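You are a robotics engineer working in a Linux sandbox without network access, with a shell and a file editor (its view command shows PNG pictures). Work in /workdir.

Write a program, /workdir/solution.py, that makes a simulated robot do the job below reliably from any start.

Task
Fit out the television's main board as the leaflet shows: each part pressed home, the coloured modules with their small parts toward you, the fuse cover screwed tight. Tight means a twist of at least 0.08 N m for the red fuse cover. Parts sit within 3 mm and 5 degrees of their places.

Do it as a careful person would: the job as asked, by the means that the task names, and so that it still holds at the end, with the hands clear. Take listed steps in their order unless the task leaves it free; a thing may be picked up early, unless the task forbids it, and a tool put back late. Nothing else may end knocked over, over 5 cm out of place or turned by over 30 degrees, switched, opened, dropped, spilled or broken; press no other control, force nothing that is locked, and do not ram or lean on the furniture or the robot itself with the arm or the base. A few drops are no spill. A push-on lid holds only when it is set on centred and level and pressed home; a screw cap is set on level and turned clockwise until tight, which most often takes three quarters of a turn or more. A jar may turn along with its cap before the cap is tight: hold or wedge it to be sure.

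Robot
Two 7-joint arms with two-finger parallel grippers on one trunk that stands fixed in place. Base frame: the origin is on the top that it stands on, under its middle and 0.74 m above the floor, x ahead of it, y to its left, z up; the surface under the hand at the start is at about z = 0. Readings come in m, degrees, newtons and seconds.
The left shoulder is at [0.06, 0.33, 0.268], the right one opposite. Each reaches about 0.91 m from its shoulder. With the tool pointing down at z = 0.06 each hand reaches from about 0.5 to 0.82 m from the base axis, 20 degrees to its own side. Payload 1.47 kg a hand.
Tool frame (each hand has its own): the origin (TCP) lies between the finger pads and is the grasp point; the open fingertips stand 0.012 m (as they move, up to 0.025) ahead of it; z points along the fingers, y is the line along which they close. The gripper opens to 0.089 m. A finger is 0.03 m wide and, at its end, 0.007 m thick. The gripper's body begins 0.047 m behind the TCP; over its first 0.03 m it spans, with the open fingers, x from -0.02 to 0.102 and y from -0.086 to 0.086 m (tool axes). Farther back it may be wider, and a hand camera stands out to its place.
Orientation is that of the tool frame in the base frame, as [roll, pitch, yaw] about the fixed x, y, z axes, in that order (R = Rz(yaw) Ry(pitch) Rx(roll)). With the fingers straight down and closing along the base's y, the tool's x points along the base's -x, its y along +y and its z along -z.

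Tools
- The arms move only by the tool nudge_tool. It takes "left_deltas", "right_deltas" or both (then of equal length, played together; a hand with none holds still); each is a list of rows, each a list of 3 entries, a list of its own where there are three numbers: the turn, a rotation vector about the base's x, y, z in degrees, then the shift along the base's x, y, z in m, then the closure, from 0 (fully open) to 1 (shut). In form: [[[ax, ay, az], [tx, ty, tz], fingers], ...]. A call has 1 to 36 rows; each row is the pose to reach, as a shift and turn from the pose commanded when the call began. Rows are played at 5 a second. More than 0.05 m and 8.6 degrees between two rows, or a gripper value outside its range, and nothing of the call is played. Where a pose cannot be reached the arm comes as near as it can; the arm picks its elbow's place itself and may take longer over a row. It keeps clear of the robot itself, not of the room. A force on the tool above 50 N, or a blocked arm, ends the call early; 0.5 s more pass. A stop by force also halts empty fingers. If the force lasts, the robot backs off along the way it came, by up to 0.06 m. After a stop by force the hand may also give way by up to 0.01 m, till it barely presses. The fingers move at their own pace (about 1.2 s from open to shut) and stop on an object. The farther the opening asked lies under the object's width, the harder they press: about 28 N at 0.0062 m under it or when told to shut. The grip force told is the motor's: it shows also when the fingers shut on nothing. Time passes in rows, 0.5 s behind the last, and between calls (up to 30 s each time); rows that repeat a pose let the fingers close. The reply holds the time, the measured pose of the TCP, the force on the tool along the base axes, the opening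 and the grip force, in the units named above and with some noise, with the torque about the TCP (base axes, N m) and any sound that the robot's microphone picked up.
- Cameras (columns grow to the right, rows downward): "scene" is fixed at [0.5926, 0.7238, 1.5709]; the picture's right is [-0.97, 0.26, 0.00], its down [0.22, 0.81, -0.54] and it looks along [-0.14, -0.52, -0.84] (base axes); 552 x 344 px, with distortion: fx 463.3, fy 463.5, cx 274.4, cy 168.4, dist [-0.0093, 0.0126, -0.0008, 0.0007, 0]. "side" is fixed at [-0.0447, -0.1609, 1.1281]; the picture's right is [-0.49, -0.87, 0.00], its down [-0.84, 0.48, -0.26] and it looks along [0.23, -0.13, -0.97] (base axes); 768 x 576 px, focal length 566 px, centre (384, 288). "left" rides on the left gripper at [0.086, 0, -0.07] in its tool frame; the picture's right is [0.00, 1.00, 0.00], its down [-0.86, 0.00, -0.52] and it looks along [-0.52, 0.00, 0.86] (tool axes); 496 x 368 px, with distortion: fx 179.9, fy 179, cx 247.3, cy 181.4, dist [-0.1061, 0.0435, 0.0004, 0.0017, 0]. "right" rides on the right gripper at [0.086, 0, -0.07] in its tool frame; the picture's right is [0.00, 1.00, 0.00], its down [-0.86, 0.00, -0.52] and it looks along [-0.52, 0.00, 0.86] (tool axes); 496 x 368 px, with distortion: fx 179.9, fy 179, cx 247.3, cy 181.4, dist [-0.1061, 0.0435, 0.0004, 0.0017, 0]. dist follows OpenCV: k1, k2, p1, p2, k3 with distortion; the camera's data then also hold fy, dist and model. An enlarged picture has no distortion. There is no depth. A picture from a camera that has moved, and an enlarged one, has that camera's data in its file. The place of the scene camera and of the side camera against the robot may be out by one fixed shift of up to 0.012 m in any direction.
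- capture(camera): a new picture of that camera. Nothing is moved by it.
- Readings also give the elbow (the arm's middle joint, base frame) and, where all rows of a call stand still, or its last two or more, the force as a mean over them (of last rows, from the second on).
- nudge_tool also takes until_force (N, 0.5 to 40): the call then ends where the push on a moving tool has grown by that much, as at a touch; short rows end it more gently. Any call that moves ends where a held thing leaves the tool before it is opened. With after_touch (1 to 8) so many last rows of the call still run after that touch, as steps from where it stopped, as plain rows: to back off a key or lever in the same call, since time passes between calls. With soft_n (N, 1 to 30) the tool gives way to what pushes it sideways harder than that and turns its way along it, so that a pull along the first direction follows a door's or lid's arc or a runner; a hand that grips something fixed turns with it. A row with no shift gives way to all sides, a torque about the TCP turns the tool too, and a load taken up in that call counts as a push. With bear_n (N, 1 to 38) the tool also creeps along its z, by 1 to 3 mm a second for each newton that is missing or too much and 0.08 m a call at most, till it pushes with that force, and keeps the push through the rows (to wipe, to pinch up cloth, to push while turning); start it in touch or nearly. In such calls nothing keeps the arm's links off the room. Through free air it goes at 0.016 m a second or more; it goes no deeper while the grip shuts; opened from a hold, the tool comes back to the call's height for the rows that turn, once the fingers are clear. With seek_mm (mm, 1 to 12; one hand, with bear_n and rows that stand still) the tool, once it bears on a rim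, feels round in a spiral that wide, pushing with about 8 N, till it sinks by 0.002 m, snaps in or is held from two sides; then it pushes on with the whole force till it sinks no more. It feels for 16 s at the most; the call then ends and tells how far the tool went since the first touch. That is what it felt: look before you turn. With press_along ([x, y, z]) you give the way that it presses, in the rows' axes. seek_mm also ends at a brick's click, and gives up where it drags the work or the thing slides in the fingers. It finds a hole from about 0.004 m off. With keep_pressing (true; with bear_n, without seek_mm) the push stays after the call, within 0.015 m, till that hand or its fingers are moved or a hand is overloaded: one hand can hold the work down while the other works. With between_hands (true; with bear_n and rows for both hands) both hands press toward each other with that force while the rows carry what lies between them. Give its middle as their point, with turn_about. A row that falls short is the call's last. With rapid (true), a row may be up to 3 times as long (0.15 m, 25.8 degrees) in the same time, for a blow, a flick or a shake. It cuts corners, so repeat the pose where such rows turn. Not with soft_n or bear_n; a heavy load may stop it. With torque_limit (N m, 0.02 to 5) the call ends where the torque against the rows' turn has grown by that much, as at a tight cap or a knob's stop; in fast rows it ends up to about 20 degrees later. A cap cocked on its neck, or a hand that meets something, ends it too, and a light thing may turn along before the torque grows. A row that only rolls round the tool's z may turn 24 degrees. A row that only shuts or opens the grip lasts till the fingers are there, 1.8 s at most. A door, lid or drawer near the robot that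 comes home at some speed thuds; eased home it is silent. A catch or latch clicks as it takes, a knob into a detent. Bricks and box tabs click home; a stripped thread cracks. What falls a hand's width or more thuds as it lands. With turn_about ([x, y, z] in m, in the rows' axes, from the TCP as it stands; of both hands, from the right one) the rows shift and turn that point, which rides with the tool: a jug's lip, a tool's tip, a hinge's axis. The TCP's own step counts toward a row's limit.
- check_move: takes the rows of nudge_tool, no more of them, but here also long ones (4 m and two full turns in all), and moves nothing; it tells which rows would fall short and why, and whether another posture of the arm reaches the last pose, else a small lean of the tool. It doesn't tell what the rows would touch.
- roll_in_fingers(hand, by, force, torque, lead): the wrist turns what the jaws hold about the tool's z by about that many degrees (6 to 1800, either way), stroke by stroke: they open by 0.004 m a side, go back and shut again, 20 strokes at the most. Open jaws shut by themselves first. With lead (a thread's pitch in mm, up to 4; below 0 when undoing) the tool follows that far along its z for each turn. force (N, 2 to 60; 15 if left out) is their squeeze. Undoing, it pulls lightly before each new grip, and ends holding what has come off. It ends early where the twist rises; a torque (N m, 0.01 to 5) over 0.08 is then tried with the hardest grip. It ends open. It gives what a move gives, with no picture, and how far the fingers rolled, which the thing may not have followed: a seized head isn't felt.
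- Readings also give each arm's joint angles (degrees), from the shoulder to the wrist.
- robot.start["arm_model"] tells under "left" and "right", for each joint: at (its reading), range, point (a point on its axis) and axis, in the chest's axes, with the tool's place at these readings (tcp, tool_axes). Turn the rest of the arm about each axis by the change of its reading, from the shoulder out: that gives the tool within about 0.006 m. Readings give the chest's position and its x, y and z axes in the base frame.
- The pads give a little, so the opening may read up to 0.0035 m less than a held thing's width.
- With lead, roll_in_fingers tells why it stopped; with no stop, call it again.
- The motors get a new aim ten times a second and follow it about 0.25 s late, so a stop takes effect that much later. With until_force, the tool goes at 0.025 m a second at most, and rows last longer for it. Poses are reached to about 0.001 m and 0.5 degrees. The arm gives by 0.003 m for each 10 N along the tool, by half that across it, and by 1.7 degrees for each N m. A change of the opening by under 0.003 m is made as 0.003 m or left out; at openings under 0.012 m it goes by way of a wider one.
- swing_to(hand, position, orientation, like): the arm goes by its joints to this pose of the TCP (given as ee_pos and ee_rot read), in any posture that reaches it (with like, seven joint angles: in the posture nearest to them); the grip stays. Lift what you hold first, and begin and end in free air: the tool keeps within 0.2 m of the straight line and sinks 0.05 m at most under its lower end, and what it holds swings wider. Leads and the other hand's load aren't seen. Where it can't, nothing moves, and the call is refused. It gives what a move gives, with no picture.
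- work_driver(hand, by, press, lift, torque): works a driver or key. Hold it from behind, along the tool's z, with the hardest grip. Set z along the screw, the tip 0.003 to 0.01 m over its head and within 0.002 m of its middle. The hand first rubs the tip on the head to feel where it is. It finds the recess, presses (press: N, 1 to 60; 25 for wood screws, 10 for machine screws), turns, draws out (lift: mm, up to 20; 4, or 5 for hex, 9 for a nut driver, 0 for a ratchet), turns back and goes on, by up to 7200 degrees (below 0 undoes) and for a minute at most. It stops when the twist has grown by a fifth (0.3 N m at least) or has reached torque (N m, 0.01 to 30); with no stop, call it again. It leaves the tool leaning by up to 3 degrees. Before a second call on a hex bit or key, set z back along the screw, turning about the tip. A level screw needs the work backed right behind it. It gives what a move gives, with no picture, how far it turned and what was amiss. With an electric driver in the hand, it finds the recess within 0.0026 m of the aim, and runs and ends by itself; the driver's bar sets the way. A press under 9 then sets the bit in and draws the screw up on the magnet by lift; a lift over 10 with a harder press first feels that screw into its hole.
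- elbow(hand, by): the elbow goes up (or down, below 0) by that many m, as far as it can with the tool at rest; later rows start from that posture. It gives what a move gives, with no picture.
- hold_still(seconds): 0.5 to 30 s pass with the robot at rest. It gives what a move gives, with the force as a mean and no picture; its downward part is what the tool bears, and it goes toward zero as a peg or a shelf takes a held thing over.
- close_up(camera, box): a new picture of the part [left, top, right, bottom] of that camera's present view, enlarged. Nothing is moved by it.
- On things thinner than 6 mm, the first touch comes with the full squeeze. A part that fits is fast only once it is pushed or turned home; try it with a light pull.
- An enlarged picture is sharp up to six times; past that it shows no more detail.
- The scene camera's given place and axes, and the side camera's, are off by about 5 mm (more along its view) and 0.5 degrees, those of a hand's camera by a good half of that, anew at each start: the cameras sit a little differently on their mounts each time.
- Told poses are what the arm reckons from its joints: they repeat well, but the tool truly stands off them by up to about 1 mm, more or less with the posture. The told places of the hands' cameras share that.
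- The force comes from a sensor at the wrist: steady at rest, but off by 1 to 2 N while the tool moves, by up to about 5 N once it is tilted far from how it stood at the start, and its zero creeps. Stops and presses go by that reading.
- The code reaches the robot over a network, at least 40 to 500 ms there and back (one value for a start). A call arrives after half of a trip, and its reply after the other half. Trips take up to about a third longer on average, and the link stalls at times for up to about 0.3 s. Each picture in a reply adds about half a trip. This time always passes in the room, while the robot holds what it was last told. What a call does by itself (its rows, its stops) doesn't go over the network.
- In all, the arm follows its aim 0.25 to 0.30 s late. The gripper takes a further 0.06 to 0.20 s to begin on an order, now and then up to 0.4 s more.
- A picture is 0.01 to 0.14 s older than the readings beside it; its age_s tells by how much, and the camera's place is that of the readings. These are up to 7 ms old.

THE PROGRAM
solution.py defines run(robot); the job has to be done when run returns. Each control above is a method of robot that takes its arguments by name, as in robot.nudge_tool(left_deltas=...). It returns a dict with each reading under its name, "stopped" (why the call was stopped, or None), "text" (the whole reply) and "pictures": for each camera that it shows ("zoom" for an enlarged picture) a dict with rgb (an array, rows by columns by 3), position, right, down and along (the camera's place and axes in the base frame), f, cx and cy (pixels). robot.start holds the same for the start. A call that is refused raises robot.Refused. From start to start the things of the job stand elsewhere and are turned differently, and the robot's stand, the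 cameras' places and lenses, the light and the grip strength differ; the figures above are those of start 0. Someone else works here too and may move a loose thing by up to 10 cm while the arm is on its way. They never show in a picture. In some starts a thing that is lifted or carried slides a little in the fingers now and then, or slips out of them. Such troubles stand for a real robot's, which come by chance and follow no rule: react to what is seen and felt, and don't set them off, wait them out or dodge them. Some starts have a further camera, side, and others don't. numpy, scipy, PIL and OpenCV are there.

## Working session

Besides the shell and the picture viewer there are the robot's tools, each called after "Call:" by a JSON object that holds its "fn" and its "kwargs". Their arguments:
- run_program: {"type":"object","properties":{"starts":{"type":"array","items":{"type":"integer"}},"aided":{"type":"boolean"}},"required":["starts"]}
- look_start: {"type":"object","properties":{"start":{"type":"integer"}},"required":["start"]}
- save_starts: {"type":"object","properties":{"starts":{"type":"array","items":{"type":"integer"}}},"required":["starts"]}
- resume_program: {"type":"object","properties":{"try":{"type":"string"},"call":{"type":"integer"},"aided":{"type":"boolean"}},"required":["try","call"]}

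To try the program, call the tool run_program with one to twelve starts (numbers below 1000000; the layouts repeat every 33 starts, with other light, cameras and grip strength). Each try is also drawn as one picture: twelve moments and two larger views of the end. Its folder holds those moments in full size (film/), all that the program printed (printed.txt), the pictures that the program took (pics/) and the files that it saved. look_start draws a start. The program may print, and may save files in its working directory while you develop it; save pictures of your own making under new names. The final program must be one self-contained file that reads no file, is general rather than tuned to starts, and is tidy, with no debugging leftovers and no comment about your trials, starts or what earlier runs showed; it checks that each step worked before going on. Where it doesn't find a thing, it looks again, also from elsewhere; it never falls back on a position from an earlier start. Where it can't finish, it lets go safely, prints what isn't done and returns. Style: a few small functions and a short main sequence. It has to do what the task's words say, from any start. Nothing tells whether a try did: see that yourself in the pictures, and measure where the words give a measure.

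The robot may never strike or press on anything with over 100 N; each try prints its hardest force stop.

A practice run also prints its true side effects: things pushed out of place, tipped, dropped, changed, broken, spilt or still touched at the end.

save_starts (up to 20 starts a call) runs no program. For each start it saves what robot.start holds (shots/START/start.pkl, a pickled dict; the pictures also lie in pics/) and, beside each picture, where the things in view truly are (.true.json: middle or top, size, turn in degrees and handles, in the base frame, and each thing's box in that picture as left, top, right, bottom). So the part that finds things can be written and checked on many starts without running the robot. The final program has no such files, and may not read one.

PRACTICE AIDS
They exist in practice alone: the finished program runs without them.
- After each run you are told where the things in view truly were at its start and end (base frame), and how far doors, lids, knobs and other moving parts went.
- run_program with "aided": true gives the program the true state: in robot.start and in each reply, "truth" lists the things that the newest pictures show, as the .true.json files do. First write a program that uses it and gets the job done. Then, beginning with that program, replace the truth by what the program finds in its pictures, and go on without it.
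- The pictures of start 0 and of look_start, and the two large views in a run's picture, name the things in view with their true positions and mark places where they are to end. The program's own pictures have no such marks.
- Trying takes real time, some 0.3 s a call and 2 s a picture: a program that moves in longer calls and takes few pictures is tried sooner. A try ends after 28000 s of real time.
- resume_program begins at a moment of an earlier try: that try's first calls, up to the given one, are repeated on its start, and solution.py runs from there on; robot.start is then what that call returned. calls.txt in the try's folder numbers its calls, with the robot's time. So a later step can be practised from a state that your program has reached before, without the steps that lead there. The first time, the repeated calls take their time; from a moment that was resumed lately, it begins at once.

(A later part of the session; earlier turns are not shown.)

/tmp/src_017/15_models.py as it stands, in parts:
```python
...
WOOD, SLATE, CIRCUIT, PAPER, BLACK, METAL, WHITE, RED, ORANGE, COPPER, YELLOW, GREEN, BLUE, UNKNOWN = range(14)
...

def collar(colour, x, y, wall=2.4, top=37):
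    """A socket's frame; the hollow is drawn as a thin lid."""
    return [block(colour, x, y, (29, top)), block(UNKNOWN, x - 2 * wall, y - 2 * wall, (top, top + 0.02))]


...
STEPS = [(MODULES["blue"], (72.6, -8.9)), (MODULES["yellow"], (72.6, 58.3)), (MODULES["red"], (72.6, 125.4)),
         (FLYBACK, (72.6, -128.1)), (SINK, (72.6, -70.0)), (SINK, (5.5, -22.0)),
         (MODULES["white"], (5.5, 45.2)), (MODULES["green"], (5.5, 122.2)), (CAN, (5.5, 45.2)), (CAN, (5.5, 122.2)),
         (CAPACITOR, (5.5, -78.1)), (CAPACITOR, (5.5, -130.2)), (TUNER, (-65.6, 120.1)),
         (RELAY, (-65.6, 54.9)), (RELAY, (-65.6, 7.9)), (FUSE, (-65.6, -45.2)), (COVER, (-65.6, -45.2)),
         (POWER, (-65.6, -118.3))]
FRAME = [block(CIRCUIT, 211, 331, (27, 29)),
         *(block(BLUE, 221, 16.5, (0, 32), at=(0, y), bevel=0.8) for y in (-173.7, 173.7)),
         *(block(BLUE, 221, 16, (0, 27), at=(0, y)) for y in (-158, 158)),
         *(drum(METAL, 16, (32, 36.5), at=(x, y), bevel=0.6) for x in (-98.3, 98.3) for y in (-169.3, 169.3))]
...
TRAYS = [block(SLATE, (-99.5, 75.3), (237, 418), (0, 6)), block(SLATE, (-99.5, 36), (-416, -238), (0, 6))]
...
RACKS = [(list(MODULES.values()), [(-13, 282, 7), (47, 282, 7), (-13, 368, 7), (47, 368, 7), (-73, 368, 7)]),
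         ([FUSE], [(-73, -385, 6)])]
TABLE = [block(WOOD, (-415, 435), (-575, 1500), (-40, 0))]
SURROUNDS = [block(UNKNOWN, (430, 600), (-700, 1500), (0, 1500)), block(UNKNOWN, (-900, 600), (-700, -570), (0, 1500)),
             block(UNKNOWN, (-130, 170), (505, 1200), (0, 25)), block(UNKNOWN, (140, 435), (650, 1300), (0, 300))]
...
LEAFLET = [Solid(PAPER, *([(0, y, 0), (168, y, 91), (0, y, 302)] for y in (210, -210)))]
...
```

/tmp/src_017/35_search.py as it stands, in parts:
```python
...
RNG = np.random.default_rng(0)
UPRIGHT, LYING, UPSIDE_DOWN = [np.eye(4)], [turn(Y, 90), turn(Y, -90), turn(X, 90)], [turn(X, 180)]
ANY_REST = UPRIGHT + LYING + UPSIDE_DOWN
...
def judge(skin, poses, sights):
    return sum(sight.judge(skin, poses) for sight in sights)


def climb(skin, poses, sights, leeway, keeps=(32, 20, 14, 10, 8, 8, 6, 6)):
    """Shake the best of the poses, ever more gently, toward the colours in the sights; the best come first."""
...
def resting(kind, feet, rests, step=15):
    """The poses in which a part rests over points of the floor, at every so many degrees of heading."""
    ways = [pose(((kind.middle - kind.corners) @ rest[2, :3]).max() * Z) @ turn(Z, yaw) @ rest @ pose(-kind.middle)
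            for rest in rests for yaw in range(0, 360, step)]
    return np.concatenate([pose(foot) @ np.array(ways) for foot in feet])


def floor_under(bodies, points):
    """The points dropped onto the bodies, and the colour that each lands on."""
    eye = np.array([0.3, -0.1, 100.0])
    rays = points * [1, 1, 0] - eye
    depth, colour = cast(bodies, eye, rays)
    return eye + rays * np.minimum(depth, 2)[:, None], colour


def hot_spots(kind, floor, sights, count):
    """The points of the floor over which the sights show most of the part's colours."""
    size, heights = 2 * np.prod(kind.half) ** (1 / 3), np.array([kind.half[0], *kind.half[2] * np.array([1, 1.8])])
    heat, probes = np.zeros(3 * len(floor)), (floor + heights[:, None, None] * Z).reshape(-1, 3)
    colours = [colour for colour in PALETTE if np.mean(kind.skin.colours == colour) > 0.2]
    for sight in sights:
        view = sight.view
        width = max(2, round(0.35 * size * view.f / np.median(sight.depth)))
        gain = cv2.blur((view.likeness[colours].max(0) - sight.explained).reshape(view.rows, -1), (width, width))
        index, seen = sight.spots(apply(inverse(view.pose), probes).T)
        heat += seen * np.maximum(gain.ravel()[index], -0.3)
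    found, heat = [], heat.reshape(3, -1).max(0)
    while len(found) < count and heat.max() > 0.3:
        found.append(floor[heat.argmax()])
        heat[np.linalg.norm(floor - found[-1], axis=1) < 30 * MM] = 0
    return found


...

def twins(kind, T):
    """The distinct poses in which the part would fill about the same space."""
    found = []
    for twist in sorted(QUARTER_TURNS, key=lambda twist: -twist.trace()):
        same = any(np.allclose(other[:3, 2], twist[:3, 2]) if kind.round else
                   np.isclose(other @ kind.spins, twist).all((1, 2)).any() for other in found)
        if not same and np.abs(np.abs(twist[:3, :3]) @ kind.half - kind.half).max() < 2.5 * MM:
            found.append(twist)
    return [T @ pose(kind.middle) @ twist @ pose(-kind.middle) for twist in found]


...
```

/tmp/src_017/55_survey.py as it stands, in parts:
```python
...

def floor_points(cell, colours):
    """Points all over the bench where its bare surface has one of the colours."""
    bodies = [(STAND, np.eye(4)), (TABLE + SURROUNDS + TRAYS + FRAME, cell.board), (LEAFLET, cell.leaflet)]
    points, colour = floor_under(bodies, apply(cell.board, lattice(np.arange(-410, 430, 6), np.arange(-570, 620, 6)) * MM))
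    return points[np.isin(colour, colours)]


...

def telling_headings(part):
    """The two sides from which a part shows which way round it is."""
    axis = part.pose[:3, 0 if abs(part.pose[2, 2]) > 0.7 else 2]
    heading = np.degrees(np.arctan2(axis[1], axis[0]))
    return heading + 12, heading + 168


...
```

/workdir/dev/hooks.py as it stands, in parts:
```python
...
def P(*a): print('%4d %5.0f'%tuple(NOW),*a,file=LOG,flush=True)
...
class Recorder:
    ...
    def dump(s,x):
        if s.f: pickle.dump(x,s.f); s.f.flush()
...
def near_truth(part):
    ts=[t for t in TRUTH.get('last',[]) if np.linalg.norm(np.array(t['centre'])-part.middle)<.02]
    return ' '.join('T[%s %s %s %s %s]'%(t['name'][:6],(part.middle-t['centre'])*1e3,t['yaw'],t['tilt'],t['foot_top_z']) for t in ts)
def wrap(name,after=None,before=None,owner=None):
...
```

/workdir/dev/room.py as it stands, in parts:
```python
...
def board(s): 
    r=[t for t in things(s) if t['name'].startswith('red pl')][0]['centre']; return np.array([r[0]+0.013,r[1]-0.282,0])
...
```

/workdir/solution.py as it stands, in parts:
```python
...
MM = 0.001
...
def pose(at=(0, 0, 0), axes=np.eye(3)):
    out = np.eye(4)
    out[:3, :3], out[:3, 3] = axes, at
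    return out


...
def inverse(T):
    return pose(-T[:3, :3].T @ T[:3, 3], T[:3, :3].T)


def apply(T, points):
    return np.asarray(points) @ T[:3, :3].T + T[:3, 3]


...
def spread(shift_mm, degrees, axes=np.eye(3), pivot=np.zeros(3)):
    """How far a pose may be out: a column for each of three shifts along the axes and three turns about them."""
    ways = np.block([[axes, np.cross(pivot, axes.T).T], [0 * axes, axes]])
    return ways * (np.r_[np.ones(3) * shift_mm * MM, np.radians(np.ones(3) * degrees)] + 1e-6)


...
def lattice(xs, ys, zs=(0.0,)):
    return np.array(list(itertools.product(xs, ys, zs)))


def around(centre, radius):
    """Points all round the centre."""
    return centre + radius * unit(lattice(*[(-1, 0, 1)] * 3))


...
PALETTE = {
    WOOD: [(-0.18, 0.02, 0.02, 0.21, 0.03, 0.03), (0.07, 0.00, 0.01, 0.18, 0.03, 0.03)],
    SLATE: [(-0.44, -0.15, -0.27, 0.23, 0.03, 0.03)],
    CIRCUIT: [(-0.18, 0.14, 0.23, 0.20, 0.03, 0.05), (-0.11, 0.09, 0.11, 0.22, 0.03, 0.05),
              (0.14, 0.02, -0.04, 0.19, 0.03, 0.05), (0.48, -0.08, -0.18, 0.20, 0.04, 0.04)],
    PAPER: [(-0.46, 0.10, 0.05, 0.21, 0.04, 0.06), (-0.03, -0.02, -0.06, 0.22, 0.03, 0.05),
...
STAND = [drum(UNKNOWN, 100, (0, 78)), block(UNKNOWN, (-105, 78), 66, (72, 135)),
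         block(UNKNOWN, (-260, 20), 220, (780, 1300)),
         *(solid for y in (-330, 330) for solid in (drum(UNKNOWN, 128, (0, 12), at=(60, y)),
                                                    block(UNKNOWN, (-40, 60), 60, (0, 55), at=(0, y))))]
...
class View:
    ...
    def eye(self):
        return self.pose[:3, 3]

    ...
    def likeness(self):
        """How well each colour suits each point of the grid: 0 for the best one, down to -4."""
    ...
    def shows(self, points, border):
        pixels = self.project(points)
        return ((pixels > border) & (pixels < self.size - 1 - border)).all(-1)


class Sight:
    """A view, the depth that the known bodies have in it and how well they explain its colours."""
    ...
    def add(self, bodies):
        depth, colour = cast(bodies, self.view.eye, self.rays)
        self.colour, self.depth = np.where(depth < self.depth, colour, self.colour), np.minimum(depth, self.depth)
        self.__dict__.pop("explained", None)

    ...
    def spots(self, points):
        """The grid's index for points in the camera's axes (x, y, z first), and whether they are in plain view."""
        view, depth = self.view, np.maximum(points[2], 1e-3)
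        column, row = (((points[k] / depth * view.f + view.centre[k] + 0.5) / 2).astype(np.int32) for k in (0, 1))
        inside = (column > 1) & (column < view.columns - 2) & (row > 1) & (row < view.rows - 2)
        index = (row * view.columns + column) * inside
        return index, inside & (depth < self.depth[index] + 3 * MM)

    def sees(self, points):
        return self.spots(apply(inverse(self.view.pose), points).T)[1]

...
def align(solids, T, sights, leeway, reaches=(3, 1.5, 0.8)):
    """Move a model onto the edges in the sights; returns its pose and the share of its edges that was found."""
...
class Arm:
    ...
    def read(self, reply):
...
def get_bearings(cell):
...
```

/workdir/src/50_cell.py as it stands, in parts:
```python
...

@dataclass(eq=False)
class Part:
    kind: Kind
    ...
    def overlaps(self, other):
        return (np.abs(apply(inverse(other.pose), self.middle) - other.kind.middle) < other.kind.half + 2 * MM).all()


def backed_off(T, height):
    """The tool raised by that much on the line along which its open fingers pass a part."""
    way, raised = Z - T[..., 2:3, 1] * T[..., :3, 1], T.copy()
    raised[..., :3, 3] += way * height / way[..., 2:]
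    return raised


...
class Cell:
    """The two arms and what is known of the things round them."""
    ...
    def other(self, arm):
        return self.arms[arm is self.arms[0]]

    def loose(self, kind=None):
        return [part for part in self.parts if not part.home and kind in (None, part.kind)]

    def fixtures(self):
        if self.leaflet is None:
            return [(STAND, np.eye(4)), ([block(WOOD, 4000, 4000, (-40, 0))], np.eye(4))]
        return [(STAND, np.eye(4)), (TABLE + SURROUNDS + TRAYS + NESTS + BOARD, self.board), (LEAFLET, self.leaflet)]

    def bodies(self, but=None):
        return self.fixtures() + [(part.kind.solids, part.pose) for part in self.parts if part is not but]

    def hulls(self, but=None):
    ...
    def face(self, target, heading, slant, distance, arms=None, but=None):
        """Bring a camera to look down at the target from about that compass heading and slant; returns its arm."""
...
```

```bash
cd /workdir && python3 - <<'E'
def sub(f,a,b):
    s=open('src/'+f).read(); assert s.count(a)==1,(f,a); open('src/'+f,'w').write(s.replace(a,b))
def between(f,a,b,new):
    s=open('src/'+f).read(); i=s.index(a); j=s.index(b,i) if b else len(s); open('src/'+f,'w').write(s[:i]+new+s[j:])
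between('55_survey.py','def floor_points','def telling_headings','''def floor_points(cell):
    """Points on all that a part could lie on within the arms' reach."""
    bodies = [(STAND, np.eye(4)), (TABLE + SURROUNDS + TRAYS + FRAME, cell.board), (LEAFLET, cell.leaflet),
              *((part.kind.solids, part.pose) for part in cell.parts if part.home)]
    points, colour = floor_under(bodies, lattice(np.arange(-30, 850, 6), np.arange(-1100, 1100, 6)) * MM)
    reach = np.hypot(points[:, 0] - 0.06, np.abs(points[:, 1]) - 0.33)
    return points[~np.isin(colour, (-1, UNKNOWN, PAPER)) & (reach < 0.8)]


def missing(cell):
    kinds = [kind for kind, _ in STEPS]
    for part in cell.parts:
        kinds.remove(part.kind)
    return kinds


def take_stock(cell, view, floor, kinds, rests):
    """Note which loose parts of these kinds a view shows over the floor's points; returns which points it shows."""
    sight = Sight(view, cell.bodies(but=cell.loose()))
    known = [part for part in cell.loose() if view.shows(part.middle, 30) and sight.sees(part.middle) and part.kind in kinds]
    cell.parts = [part for part in cell.parts if part not in known]
    sight.add([(part.kind.solids, part.pose) for part in cell.loose()])
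    shown = view.shows(floor, 30) & sight.sees(floor + 12 * MM * Z)
    while found := pick_out([kind for kind in missing(cell) if kind in kinds], floor[shown], sight, rests, known, cell.mistakes):
        cell.parts += found
    return shown


def look_closer(cell, target, heading, slant, radius):
    arm = cell.face(target + 25 * MM * Z, heading, slant, 0.27)
    return arm and cell.view(arm, around(target, radius))


def survey(cell, needed, hint):
    """Look for the parts whose places aren't known: in their racks, near the hint and then all over the bench."""
    for kinds, nests in RACKS:
        feet = apply(cell.board, np.array(nests) * MM)
        if set(kinds) & set(missing(cell)):
            if view := look_closer(cell, feet.mean(0), 160, 25, np.ptp(feet, axis=0).max() / 2 + 50 * MM):
                take_stock(cell, view, feet, kinds, UPRIGHT)
    floor = floor_points(cell)
    offsets = np.linalg.norm(floor[::37, None, :2] - floor[:, :2], axis=2)
    doubt = sum(weight * np.exp(-(np.linalg.norm((floor - centre)[:, :2], axis=1) / width) ** 2)
                for weight, centre, width in ((1, cell.board[:3, 3], 0.6), (20, hint, 0.15)))
    for looks in range(45):
        if looks and not missing(cell) or looks >= 20 and cell.loose(needed):
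            break
        best = ((offsets < 0.13) @ doubt).argmax()
        doubt[offsets[best] < 0.1] *= 0.4
        if view := look_closer(cell, floor[::37][best], RNG.uniform(0, 360), 12, 0.15):
            doubt[take_stock(cell, view, floor, dict(STEPS), ANY_REST)] *= 0.05


''')
between('35_search.py','def hot_spots','def twins','''def hot_spots(kind, floor, sight, count):
    """The points of the floor over which the sight shows most of the part's colours."""
    size, heights = 2 * np.prod(kind.half) ** (1 / 3), np.array([kind.half[0], *kind.half[2] * np.array([1, 1.8])])
    view, probes = sight.view, (floor + heights[:, None, None] * Z).reshape(-1, 3)
    colours = [colour for colour in PALETTE if np.mean(kind.skin.colours == colour) > 0.2]
    width = max(2, round(0.35 * size * view.f / np.median(sight.depth)))
    gain = cv2.blur((view.likeness[colours].max(0) - sight.explained).reshape(view.rows, -1), (width, width))
    index, seen = sight.spots(apply(inverse(view.pose), probes).T)
    found, heat = [], (seen * gain.ravel()[index]).reshape(3, -1).max(0)
    while len(found) < count and heat.max(initial=0) > 0.5:
        found.append(floor[heat.argmax()])
        heat[np.linalg.norm(floor - found[-1], axis=1) < 30 * MM] = 0
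    return found


def pick_out(wanted, floor, sight, rests, known, mistakes):
    """Find parts of the wanted kinds (a list with repeats) over the floor's points, the plainest first."""
    candidates, found = list(known), []
    for kind in dict.fromkeys(wanted):
        for foot in hot_spots(kind, floor, sight, wanted.count(kind) + 2):
            poses = climb(kind.skin, resting(kind, [foot], rests), [sight], spread([6, 6, 1], [0, 0, 12]))
            part = Part(kind, poses[0])
            if not any(other.kind is kind and other.overlaps(part) for other in mistakes):
                candidates.append(part)
    while candidates:
        verdicts = [sight.judge(part.kind.skin, part.pose[None])[:, 0] for part in candidates]
        best = int(np.argmax([gain - 0.5 * area for gain, area in verdicts]))
        part, (gain, area) = candidates.pop(best), verdicts[best]
        if gain > 0.7 * area + 40 and wanted.count(part.kind) > [other.kind for other in found].count(part.kind):
            part.pose, support = align(part.kind.solids, part.pose, [sight], spread([3, 3, 1], [3, 3, 6]), (4, 2))
            if support > 0.2:
                found.append(part)
                sight.add([(part.kind.solids, part.pose)])
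    return found


''')
s=open('src/50_cell.py').read(); i=s.index('@dataclass(eq=False)\nclass Part'); j=s.index('def backed_off'); part=s[i:j]; open('src/50_cell.py','w').write(s[:i]+s[j:])
sub('15_models.py','def collar(',part+'def collar(')
sub('50_cell.py','''    def bodies(self, but=None):
        return self.fixtures() + [(part.kind.solids, part.pose) for part in self.parts if part is not but]
''','''    def bodies(self, *but):
        return self.fixtures() + [(part.kind.solids, part.pose) for part in self.parts if part not in but]
''')
import glob,re
for f in glob.glob('src/*.py'):
    s=open(f).read(); s=s.replace('cell.bodies(but=cell.loose())','cell.bodies(*cell.loose())'); s=re.sub(r'bodies\(but=','bodies(',s); open(f,'w').write(s)
E
grep -n "bodies(" src/*.py
cat > dev/s13.py <<'E'
# survey only, with every look kept
OUT=open('looks.pkl','wb')
def _ts(r,p,cell,view,floor,kinds,rests):
    pickle.dump(dict(rgb=cv2.imencode('.png',view.rgb.astype(np.uint8))[1],pose=view.pose,f=view.f,centre=view.centre,wood=view.wood,arms=[(a.side,a.joints,a.tcp,a.opening) for a in cell.arms],board=cell.board,leaflet=cell.leaflet,truth=TRUTH['last'],call=NOW[0],rack=len(floor)<9),OUT); OUT.flush()
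    return 'missing %d %s'%(len(missing(cell)),[(q.kind.name[:6],near_truth(q)[:28]) for q in cell.parts if q not in p])
wrap('take_stock',_ts,lambda cell,*a:list(cell.parts))
def _run(robot):
    cell=Cell(robot); get_bearings(cell); survey(cell,STEPS[0][0],cell.board[:3,3])
    P('FINAL',[k.name for k in missing(cell)]); pickle.dump([(q.kind.name,q.pose) for q in cell.parts],open('parts.pkl','wb'))
E
python3 dev/build.py dev/hooks.py dev/s13.py && python3 -c "import ast;ast.parse(open('solution.py').read())" && cd /tmp && mkdir -p x/start1 && cd x/start1 && python3 -c "exec(open('/workdir/solution.py').read())"
```

```text
src/50_cell.py:41:    def bodies(self, *but):
src/50_cell.py:109:        bodies = self.bodies(but)
src/55_survey.py:62:    sight = Sight(view, cell.bodies(*cell.loose()))
src/55_survey.py:112:                sights.append(Sight(cell.view(arm, around(part.middle, kind.radius + 22 * MM)), cell.bodies(part)))
src/70_handle.py:11:    return Sight(cell.view(arm, around(part.middle, part.kind.radius + 18 * MM)), cell.bodies(part))
src/75_fasten.py:7:    sight = Sight(cell.view(arm, around(seat[:3, 3] + 8 * MM * Z, 70 * MM)), cell.bodies(arm.part))
```

Call:
{"fn": "run_program", "kwargs": {"starts": [0,2,4,6,9,12,15,18,22,26,28,30], "aided": true}}

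```text
start 0: the program ran to its end; ended at 194 s after 119 calls; force stops 0; side effects: none; picture: runs/021_start0/film.png
truly, at the start (base frame, m): long fuse middle [0.237, -0.675, 0.022], turned -90.0 degrees; copper shield can middle [0.037, -0.096, 0.027], turned 6.0 degrees; copper shield can middle [0.466, -0.112, 0.027], turned -21.0 degrees; red plug-in module middle [0.297, -0.008, 0.032], turned -90.0 degrees; yellow plug-in module middle [0.237, 0.078, 0.032], turned -90.0 degrees; blue plug-in module middle [0.357, 0.078, 0.032], turned -90.0 degrees; green plug-in module middle [0.357, -0.008, 0.032], turned -90.0 degrees; white plug-in module middle [0.297, 0.078, 0.032], turned -90.0 degrees; tuner module middle [0.44, 0.119, 0.009], turned 94.0 degrees; orange relay middle [0.094, -0.433, 0.009], turned 73.0 degrees; orange relay middle [0.556, -0.543, 0.009], turned 178.0 degrees; flyback transformer middle [0.528, -0.655, 0.016], turned -70.0 degrees; power transformer middle [0.116, -0.67, 0.018], turned -19.0 degrees; smoothing capacitor middle [0.325, -0.511, 0.012], turned -81.0 degrees; smoothing capacitor middle [0.464, -0.471, 0.012], turned 134.0 degrees; heat sink middle [0.456, -0.244, 0.009], turned 50.0 degrees
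truly, at the end (base frame, m): copper shield can middle [0.037, -0.096, 0.027], turned 6.0 degrees; copper shield can middle [0.466, -0.112, 0.027], turned -21.0 degrees; red plug-in module middle [0.297, -0.008, 0.032], turned -90.0 degrees; yellow plug-in module middle [0.237, 0.078, 0.032], turned -90.0 degrees; blue plug-in module middle [0.357, 0.078, 0.032], turned -90.0 degrees; green plug-in module middle [0.357, -0.008, 0.032], turned -90.0 degrees; white plug-in module middle [0.297, 0.078, 0.032], turned -90.0 degrees; tuner module middle [0.44, 0.119, 0.009], turned 94.0 degrees; orange relay middle [0.094, -0.433, 0.009], turned 73.0 degrees; orange relay middle [0.556, -0.543, 0.009], turned 178.0 degrees; flyback transformer middle [0.528, -0.655, 0.016], turned -70.0 degrees; power transformer middle [0.116, -0.67, 0.018], turned -19.0 degrees; smoothing capacitor middle [0.325, -0.511, 0.012], turned -81.0 degrees; smoothing capacitor middle [0.464, -0.471, 0.012], turned 134.0 degrees; heat sink middle [0.456, -0.244, 0.009], turned 50.0 degrees; heat sink middle [0.455, -0.362, 0.009], turned 158.0 degrees

start 2: the program ran to its end; ended at 145 s after 77 calls; force stops 0; side effects: none; picture: runs/021_start2/film.png
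truly, at the start (base frame, m): long fuse middle [0.287, -0.325, 0.022], turned -90.0 degrees; copper shield can middle [0.5, 0.511, 0.027], turned 97.0 degrees; copper shield can middle [0.131, 0.475, 0.027], turned -122.0 degrees; red plug-in module middle [0.347, 0.342, 0.032], turned -90.0 degrees; yellow plug-in module middle [0.287, 0.428, 0.032], turned -90.0 degrees; blue plug-in module middle [0.407, 0.428, 0.032], turned -90.0 degrees; green plug-in module middle [0.407, 0.342, 0.032], turned -90.0 degrees; white plug-in module middle [0.347, 0.428, 0.032], turned -90.0 degrees; tuner module middle [0.406, 0.272, 0.012], turned -86.0 degrees; orange relay middle [0.131, -0.213, 0.009], turned 38.0 degrees; orange relay middle [0.666, -0.209, 0.009], turned 136.0 degrees; flyback transformer middle [0.353, -0.177, 0.022], turned -105.0 degrees; power transformer middle [0.399, -0.428, 0.018], turned -68.0 degrees; smoothing capacitor middle [0.505, -0.127, 0.012], turned 19.0 degrees; smoothing capacitor middle [0.422, -0.245, 0.013], turned 131.0 degrees; heat sink middle [0.483, -0.049, 0.009], turned 165.0 degrees
truly, at the end (base frame, m): long fuse middle [0.287, -0.325, 0.022], turned -90.0 degrees; copper shield can middle [0.5, 0.511, 0.027], turned 97.0 degrees; copper shield can middle [0.131, 0.475, 0.027], turned -122.0 degrees; red plug-in module middle [0.347, 0.342, 0.032], turned -90.0 degrees; yellow plug-in module middle [0.287, 0.428, 0.032], turned -90.0 degrees; blue plug-in module middle [0.407, 0.428, 0.032], turned -90.0 degrees; green plug-in module middle [0.407, 0.342, 0.032], turned -90.0 degrees; white plug-in module middle [0.347, 0.428, 0.032], turned -90.0 degrees; tuner module middle [0.406, 0.272, 0.012], turned -86.0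 degrees; orange relay middle [0.131, -0.213, 0.009], turned 38.0 degrees; orange relay middle [0.666, -0.209, 0.009], turned 136.0 degrees; flyback transformer middle [0.353, -0.177, 0.022], turned -105.0 degrees; power transformer middle [0.399, -0.428, 0.018], turned -68.0 degrees; smoothing capacitor middle [0.505, -0.127, 0.012], turned 19.0 degrees; smoothing capacitor middle [0.422, -0.245, 0.013], turned 131.0 degrees; heat sink middle [0.483, -0.049, 0.009], turned 165.0 degrees

start 4: the program ran to its end; ended at 241 s after 118 calls; force stops 0; side effects: none; picture: runs/021_start4/film.png
truly, at the start (base frame, m): copper shield can middle [0.231, 0.501, 0.027], turned 5.0 degrees; copper shield can middle [0.505, 0.494, 0.027], turned 64.0 degrees; red plug-in module middle [0.297, 0.342, 0.032], turned -90.0 degrees; yellow plug-in module middle [0.237, 0.428, 0.032], turned -90.0 degrees; blue plug-in module middle [0.357, 0.428, 0.032], turned -90.0 degrees; green plug-in module middle [0.357, 0.342, 0.032], turned -90.0 degrees; white plug-in module middle [0.297, 0.428, 0.032], turned -90.0 degrees; tuner module middle [0.454, 0.175, 0.009], turned 89.0 degrees; orange relay middle [0.073, 0.07, 0.009], turned -74.0 degrees; orange relay middle [0.498, -0.247, 0.009], turned 165.0 degrees; flyback transformer middle [0.427, -0.241, 0.016], turned -27.0 degrees; power transformer middle [0.133, -0.112, 0.018], turned 89.0 degrees; smoothing capacitor middle [0.559, -0.205, 0.012], turned 116.0 degrees; smoothing capacitor middle [0.195, -0.158, 0.012], turned -93.0 degrees; heat sink middle [0.457, -0.027, 0.009], turned 147.0 degrees; heat sink middle [0.453, -0.341, 0.009], turned -21.0 degrees
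truly, at the end (base frame, m): long fuse middle [0.237, -0.325, 0.022], turned -90.0 degrees; copper shield can middle [0.231, 0.501, 0.027], turned 5.0 degrees; copper shield can middle [0.505, 0.494, 0.027], turned 64.0 degrees; red plug-in module middle [0.297, 0.342, 0.032], turned -90.0 degrees; yellow plug-in module middle [0.237, 0.428, 0.032], turned -90.0 degrees; blue plug-in module middle [0.357, 0.428, 0.032], turned -90.0 degrees; green plug-in module middle [0.357, 0.342, 0.032], turned -90.0 degrees; white plug-in module middle [0.297, 0.428, 0.032], turned -90.0 degrees; tuner module middle [0.454, 0.175, 0.009], turned 89.0 degrees; orange relay middle [0.073, 0.07, 0.009], turned -74.0 degrees; orange relay middle [0.498, -0.247, 0.009], turned 165.0 degrees; flyback transformer middle [0.427, -0.241, 0.016], turned -27.0 degrees; power transformer middle [0.133, -0.112, 0.018], turned 89.0 degrees; smoothing capacitor middle [0.559, -0.205, 0.012], turned 116.0 degrees; smoothing capacitor middle [0.195, -0.158, 0.012], turned -93.0 degrees; heat sink middle [0.457, -0.027, 0.009], turned 147.0 degrees

start 6: the program ran to its end; ended at 255 s after 123 calls; force stops 0; side effects: none; picture: runs/021_start6/film.png
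truly, at the start (base frame, m): long fuse middle [0.287, -0.325, 0.022], turned -90.0 degrees; copper shield can middle [0.388, 0.523, 0.027], turned -159.0 degrees; copper shield can middle [0.515, 0.154, 0.027], turned -97.0 degrees; red plug-in module middle [0.347, 0.342, 0.032], turned -90.0 degrees; yellow plug-in module middle [0.287, 0.428, 0.032], turned -90.0 degrees; blue plug-in module middle [0.407, 0.428, 0.032], turned -90.0 degrees; green plug-in module middle [0.407, 0.342, 0.032], turned -90.0 degrees; white plug-in module middle [0.347, 0.428, 0.032], turned -90.0 degrees; tuner module middle [0.46, 0.343, 0.009], turned 74.0 degrees; orange relay middle [0.5, -0.389, 0.009], turned 171.0 degrees; orange relay middle [0.131, -0.053, 0.009], turned 155.0 degrees; flyback transformer middle [0.217, 0.062, 0.016], turned 153.0 degrees; power transformer middle [0.505, 0.043, 0.018], turned -109.0 degrees; smoothing capacitor middle [0.579, -0.258, 0.012], turned -23.0 degrees; smoothing capacitor middle [0.182, -0.279, 0.012], turned -178.0 degrees; heat sink middle [0.24, -0.035, 0.009], turned 72.0 degrees
truly, at the end (base frame, m): long fuse middle [0.287, -0.325, 0.022], turned -90.0 degrees; copper shield can middle [0.388, 0.523, 0.027], turned -159.0 degrees; copper shield can middle [0.515, 0.154, 0.027], turned -97.0 degrees; red plug-in module middle [0.347, 0.342, 0.032], turned -90.0 degrees; yellow plug-in module middle [0.287, 0.428, 0.032], turned -90.0 degrees; blue plug-in module middle [0.407, 0.428, 0.032], turned -90.0 degrees; green plug-in module middle [0.407, 0.342, 0.032], turned -90.0 degrees; white plug-in module middle [0.347, 0.428, 0.032], turned -90.0 degrees; tuner module middle [0.46, 0.343, 0.009], turned 74.0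 degrees; orange relay middle [0.5, -0.389, 0.009], turned 171.0 degrees; orange relay middle [0.131, -0.053, 0.009], turned 155.0 degrees; flyback transformer middle [0.217, 0.062, 0.016], turned 153.0 degrees; power transformer middle [0.505, 0.043, 0.018], turned -109.0 degrees; smoothing capacitor middle [0.579, -0.258, 0.012], turned -23.0 degrees; smoothing capacitor middle [0.182, -0.279, 0.012], turned -178.0 degrees; heat sink middle [0.24, -0.035, 0.009], turned 72.0 degrees

start 9: the program ran to its end; ended at 200 s after 93 calls; force stops 0; side effects: none; picture: runs/021_start9/film.png
truly, at the start (base frame, m): long fuse middle [0.187, -0.325, 0.022], turned -90.0 degrees; copper shield can middle [0.394, 0.371, 0.027], turned -27.0 degrees; copper shield can middle [0.387, 0.502, 0.027], turned -118.0 degrees; red plug-in module middle [0.247, 0.342, 0.032], turned -90.0 degrees; yellow plug-in module middle [0.187, 0.428, 0.032], turned -90.0 degrees; blue plug-in module middle [0.307, 0.428, 0.032], turned -90.0 degrees; green plug-in module middle [0.307, 0.342, 0.032], turned -90.0 degrees; white plug-in module middle [0.247, 0.428, 0.032], turned -90.0 degrees; tuner module middle [0.256, 0.514, 0.009], turned 167.0 degrees; orange relay middle [0.225, -0.269, 0.015], turned 122.0 degrees; orange relay middle [0.218, -0.141, 0.009], turned 47.0 degrees; flyback transformer middle [0.397, 0.095, 0.016], turned 72.0 degrees; power transformer middle [0.381, -0.297, 0.018], turned 36.0 degrees; smoothing capacitor middle [0.503, -0.339, 0.012], turned 60.0 degrees; smoothing capacitor middle [0.377, -0.162, 0.012], turned 163.0 degrees; heat sink middle [0.108, 0.063, 0.009], turned 31.0 degrees
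truly, at the end (base frame, m): long fuse middle [0.187, -0.325, 0.022], turned -90.0 degrees; copper shield can middle [0.394, 0.371, 0.027], turned -27.0 degrees; copper shield can middle [0.387, 0.502, 0.027], turned -118.0 degrees; red plug-in module middle [0.247, 0.342, 0.032], turned -90.0 degrees; yellow plug-in module middle [0.187, 0.428, 0.032], turned -90.0 degrees; blue plug-in module middle [0.307, 0.428, 0.032], turned -90.0 degrees; green plug-in module middle [0.307, 0.342, 0.032], turned -90.0 degrees; white plug-in module middle [0.247, 0.428, 0.032], turned -90.0 degrees; tuner module middle [0.256, 0.514, 0.009], turned 167.0 degrees; orange relay middle [0.225, -0.269, 0.015], turned 122.0 degrees; orange relay middle [0.218, -0.141, 0.009], turned 47.0 degrees; flyback transformer middle [0.397, 0.095, 0.016], turned 72.0 degrees; power transformer middle [0.381, -0.297, 0.018], turned 36.0 degrees; smoothing capacitor middle [0.503, -0.339, 0.012], turned 60.0 degrees; smoothing capacitor middle [0.377, -0.162, 0.012], turned 163.0 degrees; heat sink middle [0.108, 0.063, 0.009], turned 31.0 degrees

start 12: the program ran to its end; ended at 137 s after 81 calls; force stops 0; side effects: none; picture: runs/021_start12/film.png
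truly, at the start (base frame, m): copper shield can middle [0.444, -0.1, 0.027], turned -49.0 degrees; copper shield can middle [0.439, 0.11, 0.027], turned 140.0 degrees; red plug-in module middle [0.297, 0.092, 0.032], turned -90.0 degrees; yellow plug-in module middle [0.237, 0.178, 0.032], turned -90.0 degrees; blue plug-in module middle [0.357, 0.178, 0.032], turned -90.0 degrees; green plug-in module middle [0.357, 0.092, 0.032], turned -90.0 degrees; white plug-in module middle [0.297, 0.178, 0.032], turned -90.0 degrees; tuner module middle [0.545, 0.16, 0.009], turned 12.0 degrees; orange relay middle [0.394, -0.45, 0.009], turned 132.0 degrees; orange relay middle [0.2, -0.392, 0.009], turned -81.0 degrees; flyback transformer middle [0.454, -0.234, 0.016], turned -59.0 degrees; power transformer middle [0.155, -0.491, 0.018], turned 142.0 degrees; smoothing capacitor middle [0.453, -0.456, 0.012], turned -89.0 degrees; smoothing capacitor middle [0.232, -0.635, 0.013], turned -85.0 degrees; heat sink middle [0.502, -0.615, 0.009], turned -176.0 degrees; heat sink middle [0.051, -0.587, 0.009], turned 146.0 degrees
truly, at the end (base frame, m): long fuse middle [0.237, -0.575, 0.022], turned -90.0 degrees; copper shield can middle [0.444, -0.1, 0.027], turned -49.0 degrees; copper shield can middle [0.439, 0.11, 0.027], turned 140.0 degrees; red plug-in module middle [0.297, 0.092, 0.032], turned -90.0 degrees; yellow plug-in module middle [0.237, 0.178, 0.032], turned -90.0 degrees; blue plug-in module middle [0.357, 0.178, 0.032], turned -90.0 degrees; green plug-in module middle [0.357, 0.092, 0.032], turned -90.0 degrees; white plug-in module middle [0.297, 0.178, 0.032], turned -90.0 degrees; tuner module middle [0.545, 0.16, 0.009], turned 12.0 degrees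; orange relay middle [0.394, -0.45, 0.009], turned 132.0 degrees; orange relay middle [0.2, -0.392, 0.009], turned -81.0 degrees; flyback transformer middle [0.454, -0.234, 0.016], turned -59.0 degrees; power transformer middle [0.155, -0.491, 0.018], turned 142.0 degrees; smoothing capacitor middle [0.453, -0.456, 0.012], turned -89.0 degrees; smoothing capacitor middle [0.232, -0.635, 0.013], turned -85.0 degrees; heat sink middle [0.502, -0.615, 0.009], turned -176.0 degrees

start 15: the program ran to its end; ended at 227 s after 126 calls; force stops 0; side effects: none; picture: runs/021_start15/film.png
truly, at the start (base frame, m): long fuse middle [0.287, -0.325, 0.022], turned -90.0 degrees; copper shield can middle [0.637, 0.424, 0.027], turned 64.0 degrees; copper shield can middle [0.529, 0.516, 0.027], turned 144.0 degrees; red plug-in module middle [0.347, 0.342, 0.032], turned -90.0 degrees; yellow plug-in module middle [0.287, 0.428, 0.032], turned -90.0 degrees; blue plug-in module middle [0.407, 0.428, 0.032], turned -90.0 degrees; green plug-in module middle [0.407, 0.342, 0.032], turned -90.0 degrees; white plug-in module middle [0.347, 0.428, 0.032], turned -90.0 degrees; tuner module middle [0.314, 0.333, 0.03], turned -90.0 degrees; orange relay middle [0.135, 0.0, 0.009], turned 26.0 degrees; orange relay middle [0.154, -0.267, 0.009], turned 32.0 degrees; flyback transformer middle [0.527, -0.067, 0.016], turned 135.0 degrees; power transformer middle [0.218, 0.093, 0.018], turned 149.0 degrees; smoothing capacitor middle [0.41, -0.469, 0.012], turned -53.0 degrees; smoothing capacitor middle [0.39, -0.415, 0.012], turned 99.0 degrees; heat sink middle [0.152, -0.11, 0.009], turned 141.0 degrees
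truly, at the end (base frame, m): copper shield can middle [0.637, 0.424, 0.027], turned 64.0 degrees; copper shield can middle [0.529, 0.516, 0.027], turned 144.0 degrees; red plug-in module middle [0.347, 0.342, 0.032], turned -90.0 degrees; yellow plug-in module middle [0.287, 0.428, 0.032], turned -90.0 degrees; blue plug-in module middle [0.407, 0.428, 0.032], turned -90.0 degrees; green plug-in module middle [0.407, 0.342, 0.032], turned -90.0 degrees; white plug-in module middle [0.347, 0.428, 0.032], turned -90.0 degrees; tuner module middle [0.314, 0.333, 0.03], turned -90.0 degrees; orange relay middle [0.135, 0.0, 0.009], turned 26.0 degrees; orange relay middle [0.154, -0.267, 0.009], turned 32.0 degrees; flyback transformer middle [0.527, -0.067, 0.016], turned 135.0 degrees; power transformer middle [0.218, 0.093, 0.018], turned 149.0 degrees; smoothing capacitor middle [0.41, -0.469, 0.012], turned -53.0 degrees; smoothing capacitor middle [0.39, -0.415, 0.012], turned 99.0 degrees; heat sink middle [0.152, -0.11, 0.009], turned 141.0 degrees; heat sink middle [0.511, 0.11, 0.009], turned 65.0 degrees

start 18: the program ran to its end; ended at 125 s after 74 calls; force stops 0; side effects: none; picture: runs/021_start18/film.png
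truly, at the start (base frame, m): long fuse middle [0.287, -0.325, 0.022], turned -90.0 degrees; copper shield can middle [0.642, 0.372, 0.027], turned -135.0 degrees; copper shield can middle [0.507, 0.315, 0.027], turned 15.0 degrees; red plug-in module middle [0.347, 0.342, 0.032], turned -90.0 degrees; yellow plug-in module middle [0.287, 0.428, 0.032], turned -90.0 degrees; blue plug-in module middle [0.407, 0.428, 0.032], turned -90.0 degrees; green plug-in module middle [0.407, 0.342, 0.032], turned -90.0 degrees; white plug-in module middle [0.347, 0.428, 0.032], turned -90.0 degrees; tuner module middle [0.432, 0.269, 0.009], turned -174.0 degrees; orange relay middle [0.488, 0.035, 0.009], turned 65.0 degrees; orange relay middle [0.44, -0.22, 0.009], turned 91.0 degrees; flyback transformer middle [0.143, -0.005, 0.016], turned -46.0 degrees; power transformer middle [0.654, -0.218, 0.018], turned 37.0 degrees; smoothing capacitor middle [0.498, -0.126, 0.012], turned 148.0 degrees; smoothing capacitor middle [0.238, -0.307, 0.012], turned 136.0 degrees; heat sink middle [0.484, 0.163, 0.009], turned -83.0 degrees
truly, at the end (base frame, m): long fuse middle [0.287, -0.325, 0.022], turned -90.0 degrees; copper shield can middle [0.642, 0.372, 0.027], turned -135.0 degrees; copper shield can middle [0.507, 0.315, 0.027], turned 15.0 degrees; red plug-in module middle [0.347, 0.342, 0.032], turned -90.0 degrees; yellow plug-in module middle [0.287, 0.428, 0.032], turned -90.0 degrees; blue plug-in module middle [0.407, 0.428, 0.032], turned -90.0 degrees; green plug-in module middle [0.407, 0.342, 0.032], turned -90.0 degrees; white plug-in module middle [0.347, 0.428, 0.032], turned -90.0 degrees; tuner module middle [0.432, 0.269, 0.009], turned -174.0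 degrees; orange relay middle [0.488, 0.035, 0.009], turned 65.0 degrees; orange relay middle [0.44, -0.22, 0.009], turned 91.0 degrees; flyback transformer middle [0.143, -0.005, 0.016], turned -46.0 degrees; power transformer middle [0.654, -0.218, 0.018], turned 37.0 degrees; smoothing capacitor middle [0.498, -0.126, 0.012], turned 148.0 degrees; smoothing capacitor middle [0.238, -0.307, 0.012], turned 136.0 degrees; heat sink middle [0.484, 0.163, 0.009], turned -83.0 degrees

start 22: the program ran to its end; ended at 128 s after 73 calls; force stops 0; side effects: none; picture: runs/021_start22/film.png
truly, at the start (base frame, m): long fuse middle [0.237, -0.475, 0.022], turned -90.0 degrees; copper shield can middle [0.413, 0.305, 0.027], turned 64.0 degrees; copper shield can middle [0.178, 0.193, 0.027], turned -28.0 degrees; red plug-in module middle [0.297, 0.192, 0.032], turned -90.0 degrees; yellow plug-in module middle [0.237, 0.278, 0.032], turned -90.0 degrees; blue plug-in module middle [0.357, 0.278, 0.032], turned -90.0 degrees; green plug-in module middle [0.357, 0.192, 0.032], turned -90.0 degrees; white plug-in module middle [0.297, 0.278, 0.032], turned -90.0 degrees; tuner module middle [0.466, -0.012, 0.009], turned 141.0 degrees; orange relay middle [0.182, 0.009, 0.009], turned -139.0 degrees; orange relay middle [0.131, -0.457, 0.009], turned -71.0 degrees; flyback transformer middle [0.407, -0.43, 0.016], turned -102.0 degrees; power transformer middle [0.553, -0.461, 0.018], turned 91.0 degrees; smoothing capacitor middle [0.246, -0.297, 0.012], turned 77.0 degrees; smoothing capacitor middle [0.447, -0.104, 0.012], turned 22.0 degrees; heat sink middle [0.497, -0.384, 0.009], turned -115.0 degrees
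truly, at the end (base frame, m): copper shield can middle [0.413, 0.305, 0.027], turned 64.0 degrees; copper shield can middle [0.178, 0.193, 0.027], turned -28.0 degrees; red plug-in module middle [0.297, 0.192, 0.032], turned -90.0 degrees; yellow plug-in module middle [0.237, 0.278, 0.032], turned -90.0 degrees; blue plug-in module middle [0.357, 0.278, 0.032], turned -90.0 degrees; green plug-in module middle [0.357, 0.192, 0.032], turned -90.0 degrees; white plug-in module middle [0.297, 0.278, 0.032], turned -90.0 degrees; tuner module middle [0.466, -0.012, 0.009], turned 141.0 degrees; orange relay middle [0.182, 0.009, 0.009], turned -139.0 degrees; orange relay middle [0.131, -0.457, 0.009], turned -71.0 degrees; flyback transformer middle [0.407, -0.43, 0.016], turned -102.0 degrees; power transformer middle [0.553, -0.461, 0.018], turned 91.0 degrees; smoothing capacitor middle [0.246, -0.297, 0.012], turned 77.0 degrees; smoothing capacitor middle [0.447, -0.104, 0.012], turned 22.0 degrees; heat sink middle [0.497, -0.384, 0.009], turned -115.0 degrees; heat sink middle [0.44, -0.201, 0.009], turned 174.0 degrees

start 26: the program ran to its end; ended at 127 s after 72 calls; force stops 0; side effects: none; picture: runs/021_start26/film.png
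truly, at the start (base frame, m): copper shield can middle [0.491, 0.343, 0.027], turned 135.0 degrees; copper shield can middle [0.522, 0.229, 0.027], turned -68.0 degrees; red plug-in module middle [0.347, 0.242, 0.032], turned -90.0 degrees; yellow plug-in module middle [0.287, 0.328, 0.032], turned -90.0 degrees; blue plug-in module middle [0.407, 0.328, 0.032], turned -90.0 degrees; green plug-in module middle [0.407, 0.242, 0.032], turned -90.0 degrees; white plug-in module middle [0.347, 0.328, 0.032], turned -90.0 degrees; tuner module middle [0.234, 0.377, 0.012], turned -153.0 degrees; orange relay middle [0.48, -0.453, 0.009], turned 8.0 degrees; orange relay middle [0.243, -0.113, 0.009], turned -47.0 degrees; flyback transformer middle [0.5, -0.155, 0.016], turned 48.0 degrees; power transformer middle [0.247, -0.354, 0.022], turned -33.0 degrees; smoothing capacitor middle [0.126, -0.172, 0.012], turned 141.0 degrees; smoothing capacitor middle [0.207, -0.496, 0.012], turned 109.0 degrees; heat sink middle [0.529, -0.345, 0.009], turned 64.0 degrees; heat sink middle [0.595, -0.3, 0.009], turned 15.0 degrees
truly, at the end (base frame, m): long fuse middle [0.287, -0.425, 0.022], turned -90.0 degrees; copper shield can middle [0.491, 0.343, 0.027], turned 135.0 degrees; copper shield can middle [0.522, 0.229, 0.027], turned -68.0 degrees; red plug-in module middle [0.347, 0.242, 0.032], turned -90.0 degrees; yellow plug-in module middle [0.287, 0.328, 0.032], turned -90.0 degrees; blue plug-in module middle [0.407, 0.328, 0.032], turned -90.0 degrees; green plug-in module middle [0.407, 0.242, 0.032], turned -90.0 degrees; white plug-in module middle [0.347, 0.328, 0.032], turned -90.0 degrees; tuner module middle [0.234, 0.377, 0.012], turned -153.0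 degrees; orange relay middle [0.48, -0.453, 0.009], turned 8.0 degrees; orange relay middle [0.243, -0.113, 0.009], turned -47.0 degrees; flyback transformer middle [0.5, -0.155, 0.016], turned 48.0 degrees; power transformer middle [0.247, -0.354, 0.022], turned -33.0 degrees; smoothing capacitor middle [0.126, -0.172, 0.012], turned 141.0 degrees; smoothing capacitor middle [0.207, -0.496, 0.012], turned 109.0 degrees; heat sink middle [0.529, -0.345, 0.009], turned 64.0 degrees

start 28: the program did not end by itself; ended at 65 s after 38 calls; force stops 0; side effects: none; picture: runs/021_start28/film.png
truly, at the start (base frame, m): long fuse middle [0.287, -0.425, 0.022], turned -90.0 degrees; copper shield can middle [0.623, 0.336, 0.027], turned 165.0 degrees; copper shield can middle [0.496, 0.013, 0.027], turned 169.0 degrees; red plug-in module middle [0.347, 0.242, 0.032], turned -90.0 degrees; yellow plug-in module middle [0.287, 0.328, 0.032], turned -90.0 degrees; blue plug-in module middle [0.407, 0.328, 0.032], turned -90.0 degrees; green plug-in module middle [0.407, 0.242, 0.032], turned -90.0 degrees; white plug-in module middle [0.347, 0.328, 0.032], turned -90.0 degrees; tuner module middle [0.121, 0.205, 0.009], turned 6.0 degrees; orange relay middle [0.389, -0.43, 0.015], turned -60.0 degrees; orange relay middle [0.641, -0.369, 0.009], turned 149.0 degrees; flyback transformer middle [0.461, -0.324, 0.016], turned 14.0 degrees; power transformer middle [0.219, -0.264, 0.018], turned -39.0 degrees; smoothing capacitor middle [0.459, -0.391, 0.012], turned -101.0 degrees; smoothing capacitor middle [0.208, -0.479, 0.012], turned 137.0 degrees; heat sink middle [0.218, -0.119, 0.009], turned 161.0 degrees
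truly, at the end (base frame, m): long fuse middle [0.287, -0.425, 0.022], turned -90.0 degrees; copper shield can middle [0.623, 0.336, 0.027], turned 165.0 degrees; copper shield can middle [0.496, 0.013, 0.027], turned 169.0 degrees; red plug-in module middle [0.347, 0.242, 0.032], turned -90.0 degrees; yellow plug-in module middle [0.287, 0.328, 0.032], turned -90.0 degrees; blue plug-in module middle [0.407, 0.328, 0.032], turned -90.0 degrees; green plug-in module middle [0.407, 0.242, 0.032], turned -90.0 degrees; white plug-in module middle [0.347, 0.328, 0.032], turned -90.0 degrees; tuner module middle [0.121, 0.205, 0.009], turned 6.0 degrees; orange relay middle [0.389, -0.43, 0.015], turned -60.0 degrees; orange relay middle [0.641, -0.369, 0.009], turned 149.0 degrees; flyback transformer middle [0.461, -0.324, 0.016], turned 14.0 degrees; power transformer middle [0.219, -0.264, 0.018], turned -39.0 degrees; smoothing capacitor middle [0.459, -0.391, 0.012], turned -101.0 degrees; smoothing capacitor middle [0.208, -0.479, 0.012], turned 137.0 degrees; heat sink middle [0.218, -0.119, 0.009], turned 161.0 degrees

start 30: the program ran to its end; ended at 125 s after 77 calls; force stops 0; side effects: none; picture: runs/021_start30/film.png
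truly, at the start (base frame, m): long fuse middle [0.287, -0.325, 0.022], turned -90.0 degrees; copper shield can middle [0.649, 0.414, 0.027], turned -48.0 degrees; copper shield can middle [0.511, 0.233, 0.027], turned -116.0 degrees; red plug-in module middle [0.347, 0.342, 0.032], turned -90.0 degrees; yellow plug-in module middle [0.287, 0.428, 0.032], turned -90.0 degrees; blue plug-in module middle [0.407, 0.428, 0.032], turned -90.0 degrees; green plug-in module middle [0.407, 0.342, 0.032], turned -90.0 degrees; white plug-in module middle [0.347, 0.428, 0.032], turned -90.0 degrees; tuner module middle [0.51, 0.086, 0.009], turned -164.0 degrees; orange relay middle [0.52, -0.107, 0.009], turned 108.0 degrees; orange relay middle [0.572, -0.317, 0.009], turned -109.0 degrees; flyback transformer middle [0.164, -0.039, 0.016], turned -44.0 degrees; power transformer middle [0.484, -0.297, 0.018], turned -150.0 degrees; smoothing capacitor middle [0.456, -0.212, 0.012], turned -88.0 degrees; smoothing capacitor middle [0.608, -0.177, 0.012], turned 149.0 degrees; heat sink middle [0.544, -0.366, 0.009], turned -96.0 degrees
truly, at the end (base frame, m): long fuse middle [0.287, -0.325, 0.022], turned -90.0 degrees; copper shield can middle [0.649, 0.414, 0.027], turned -48.0 degrees; copper shield can middle [0.511, 0.233, 0.027], turned -116.0 degrees; red plug-in module middle [0.347, 0.342, 0.032], turned -90.0 degrees; yellow plug-in module middle [0.287, 0.428, 0.032], turned -90.0 degrees; blue plug-in module middle [0.407, 0.428, 0.032], turned -90.0 degrees; green plug-in module middle [0.407, 0.342, 0.032], turned -90.0 degrees; white plug-in module middle [0.347, 0.428, 0.032], turned -90.0 degrees; tuner module middle [0.51, 0.086, 0.009], turned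 -164.0 degrees; orange relay middle [0.52, -0.107, 0.009], turned 108.0 degrees; orange relay middle [0.572, -0.317, 0.009], turned -109.0 degrees; flyback transformer middle [0.164, -0.039, 0.016], turned -44.0 degrees; power transformer middle [0.484, -0.297, 0.018], turned -150.0 degrees; smoothing capacitor middle [0.456, -0.212, 0.012], turned -88.0 degrees; smoothing capacitor middle [0.608, -0.177, 0.012], turned 149.0 degrees; heat sink middle [0.544, -0.366, 0.009], turned -96.0 degrees
```

```bash
cd /workdir; tail -3 runs/021_start28/log.txt | cut -c1-200; tail -5 runs/021_start28/printed.txt; for d in runs/021_*; do echo "$d looks $(grep -c take_stock $d/log.txt) $(grep -E 'FINAL|END' $d/log.txt | cut -c11- | tr '\n' ' ') setbacks $(grep -c SETBACK $d/log.txt)"; done; grep -h -E "SETBACK|Traceback" runs/021_*/log.txt | cut -c1-150; dmesg 2>/dev/null | tail -3
```

```text
  30    46 calibrate(2s) right mount [ 1.5  3.3  2.7  0.1 -0.   0.2] board [358.6 -41.3   0.2  -0.1   0.    0. ]
  34    55 take_stock missing 13 [('green ', 'T[green  [ 1.3 -0.8 -0.7] -9'), ('blue m', 'T[blue p [ 1.3  0.4 -1. ] -9'), ('red mo', 'T[red pl [ 1.3 -1.6 -1.3] -9'), ('yellow', 'T[yellow [ 0.4  0.2 -2
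  38    65 take_stock missing 12 [('fuse', 'T[long f [ 0.6 -1.  -1.1] -9')]
runs/021_start0 looks 22  FINAL ['relay', 'relay', 'fuse cover']  END wall 162 cpu 22  setbacks 0
runs/021_start12 looks 13  FINAL []  END wall 115 cpu 15  setbacks 0
runs/021_start15 looks 23  FINAL []  END wall 178 cpu 20  setbacks 0
runs/021_start18 looks 10  FINAL []  END wall 104 cpu 13  setbacks 0
runs/021_start2 looks 11  FINAL []  END wall 118 cpu 14  setbacks 0
runs/021_start22 looks 10  FINAL []  END wall 104 cpu 13  setbacks 0
runs/021_start26 looks 11  FINAL []  END wall 110 cpu 15  setbacks 0
runs/021_start28 looks 2  setbacks 0
runs/021_start30 looks 11  FINAL []  END wall 111 cpu 15  setbacks 0
runs/021_start4 looks 21  FINAL []  END wall 184 cpu 20  setbacks 0
runs/021_start6 looks 22  FINAL ['heat sink']  END wall 192 cpu 21  setbacks 0
runs/021_start9 looks 15  FINAL []  END wall 155 cpu 16  setbacks 0
```

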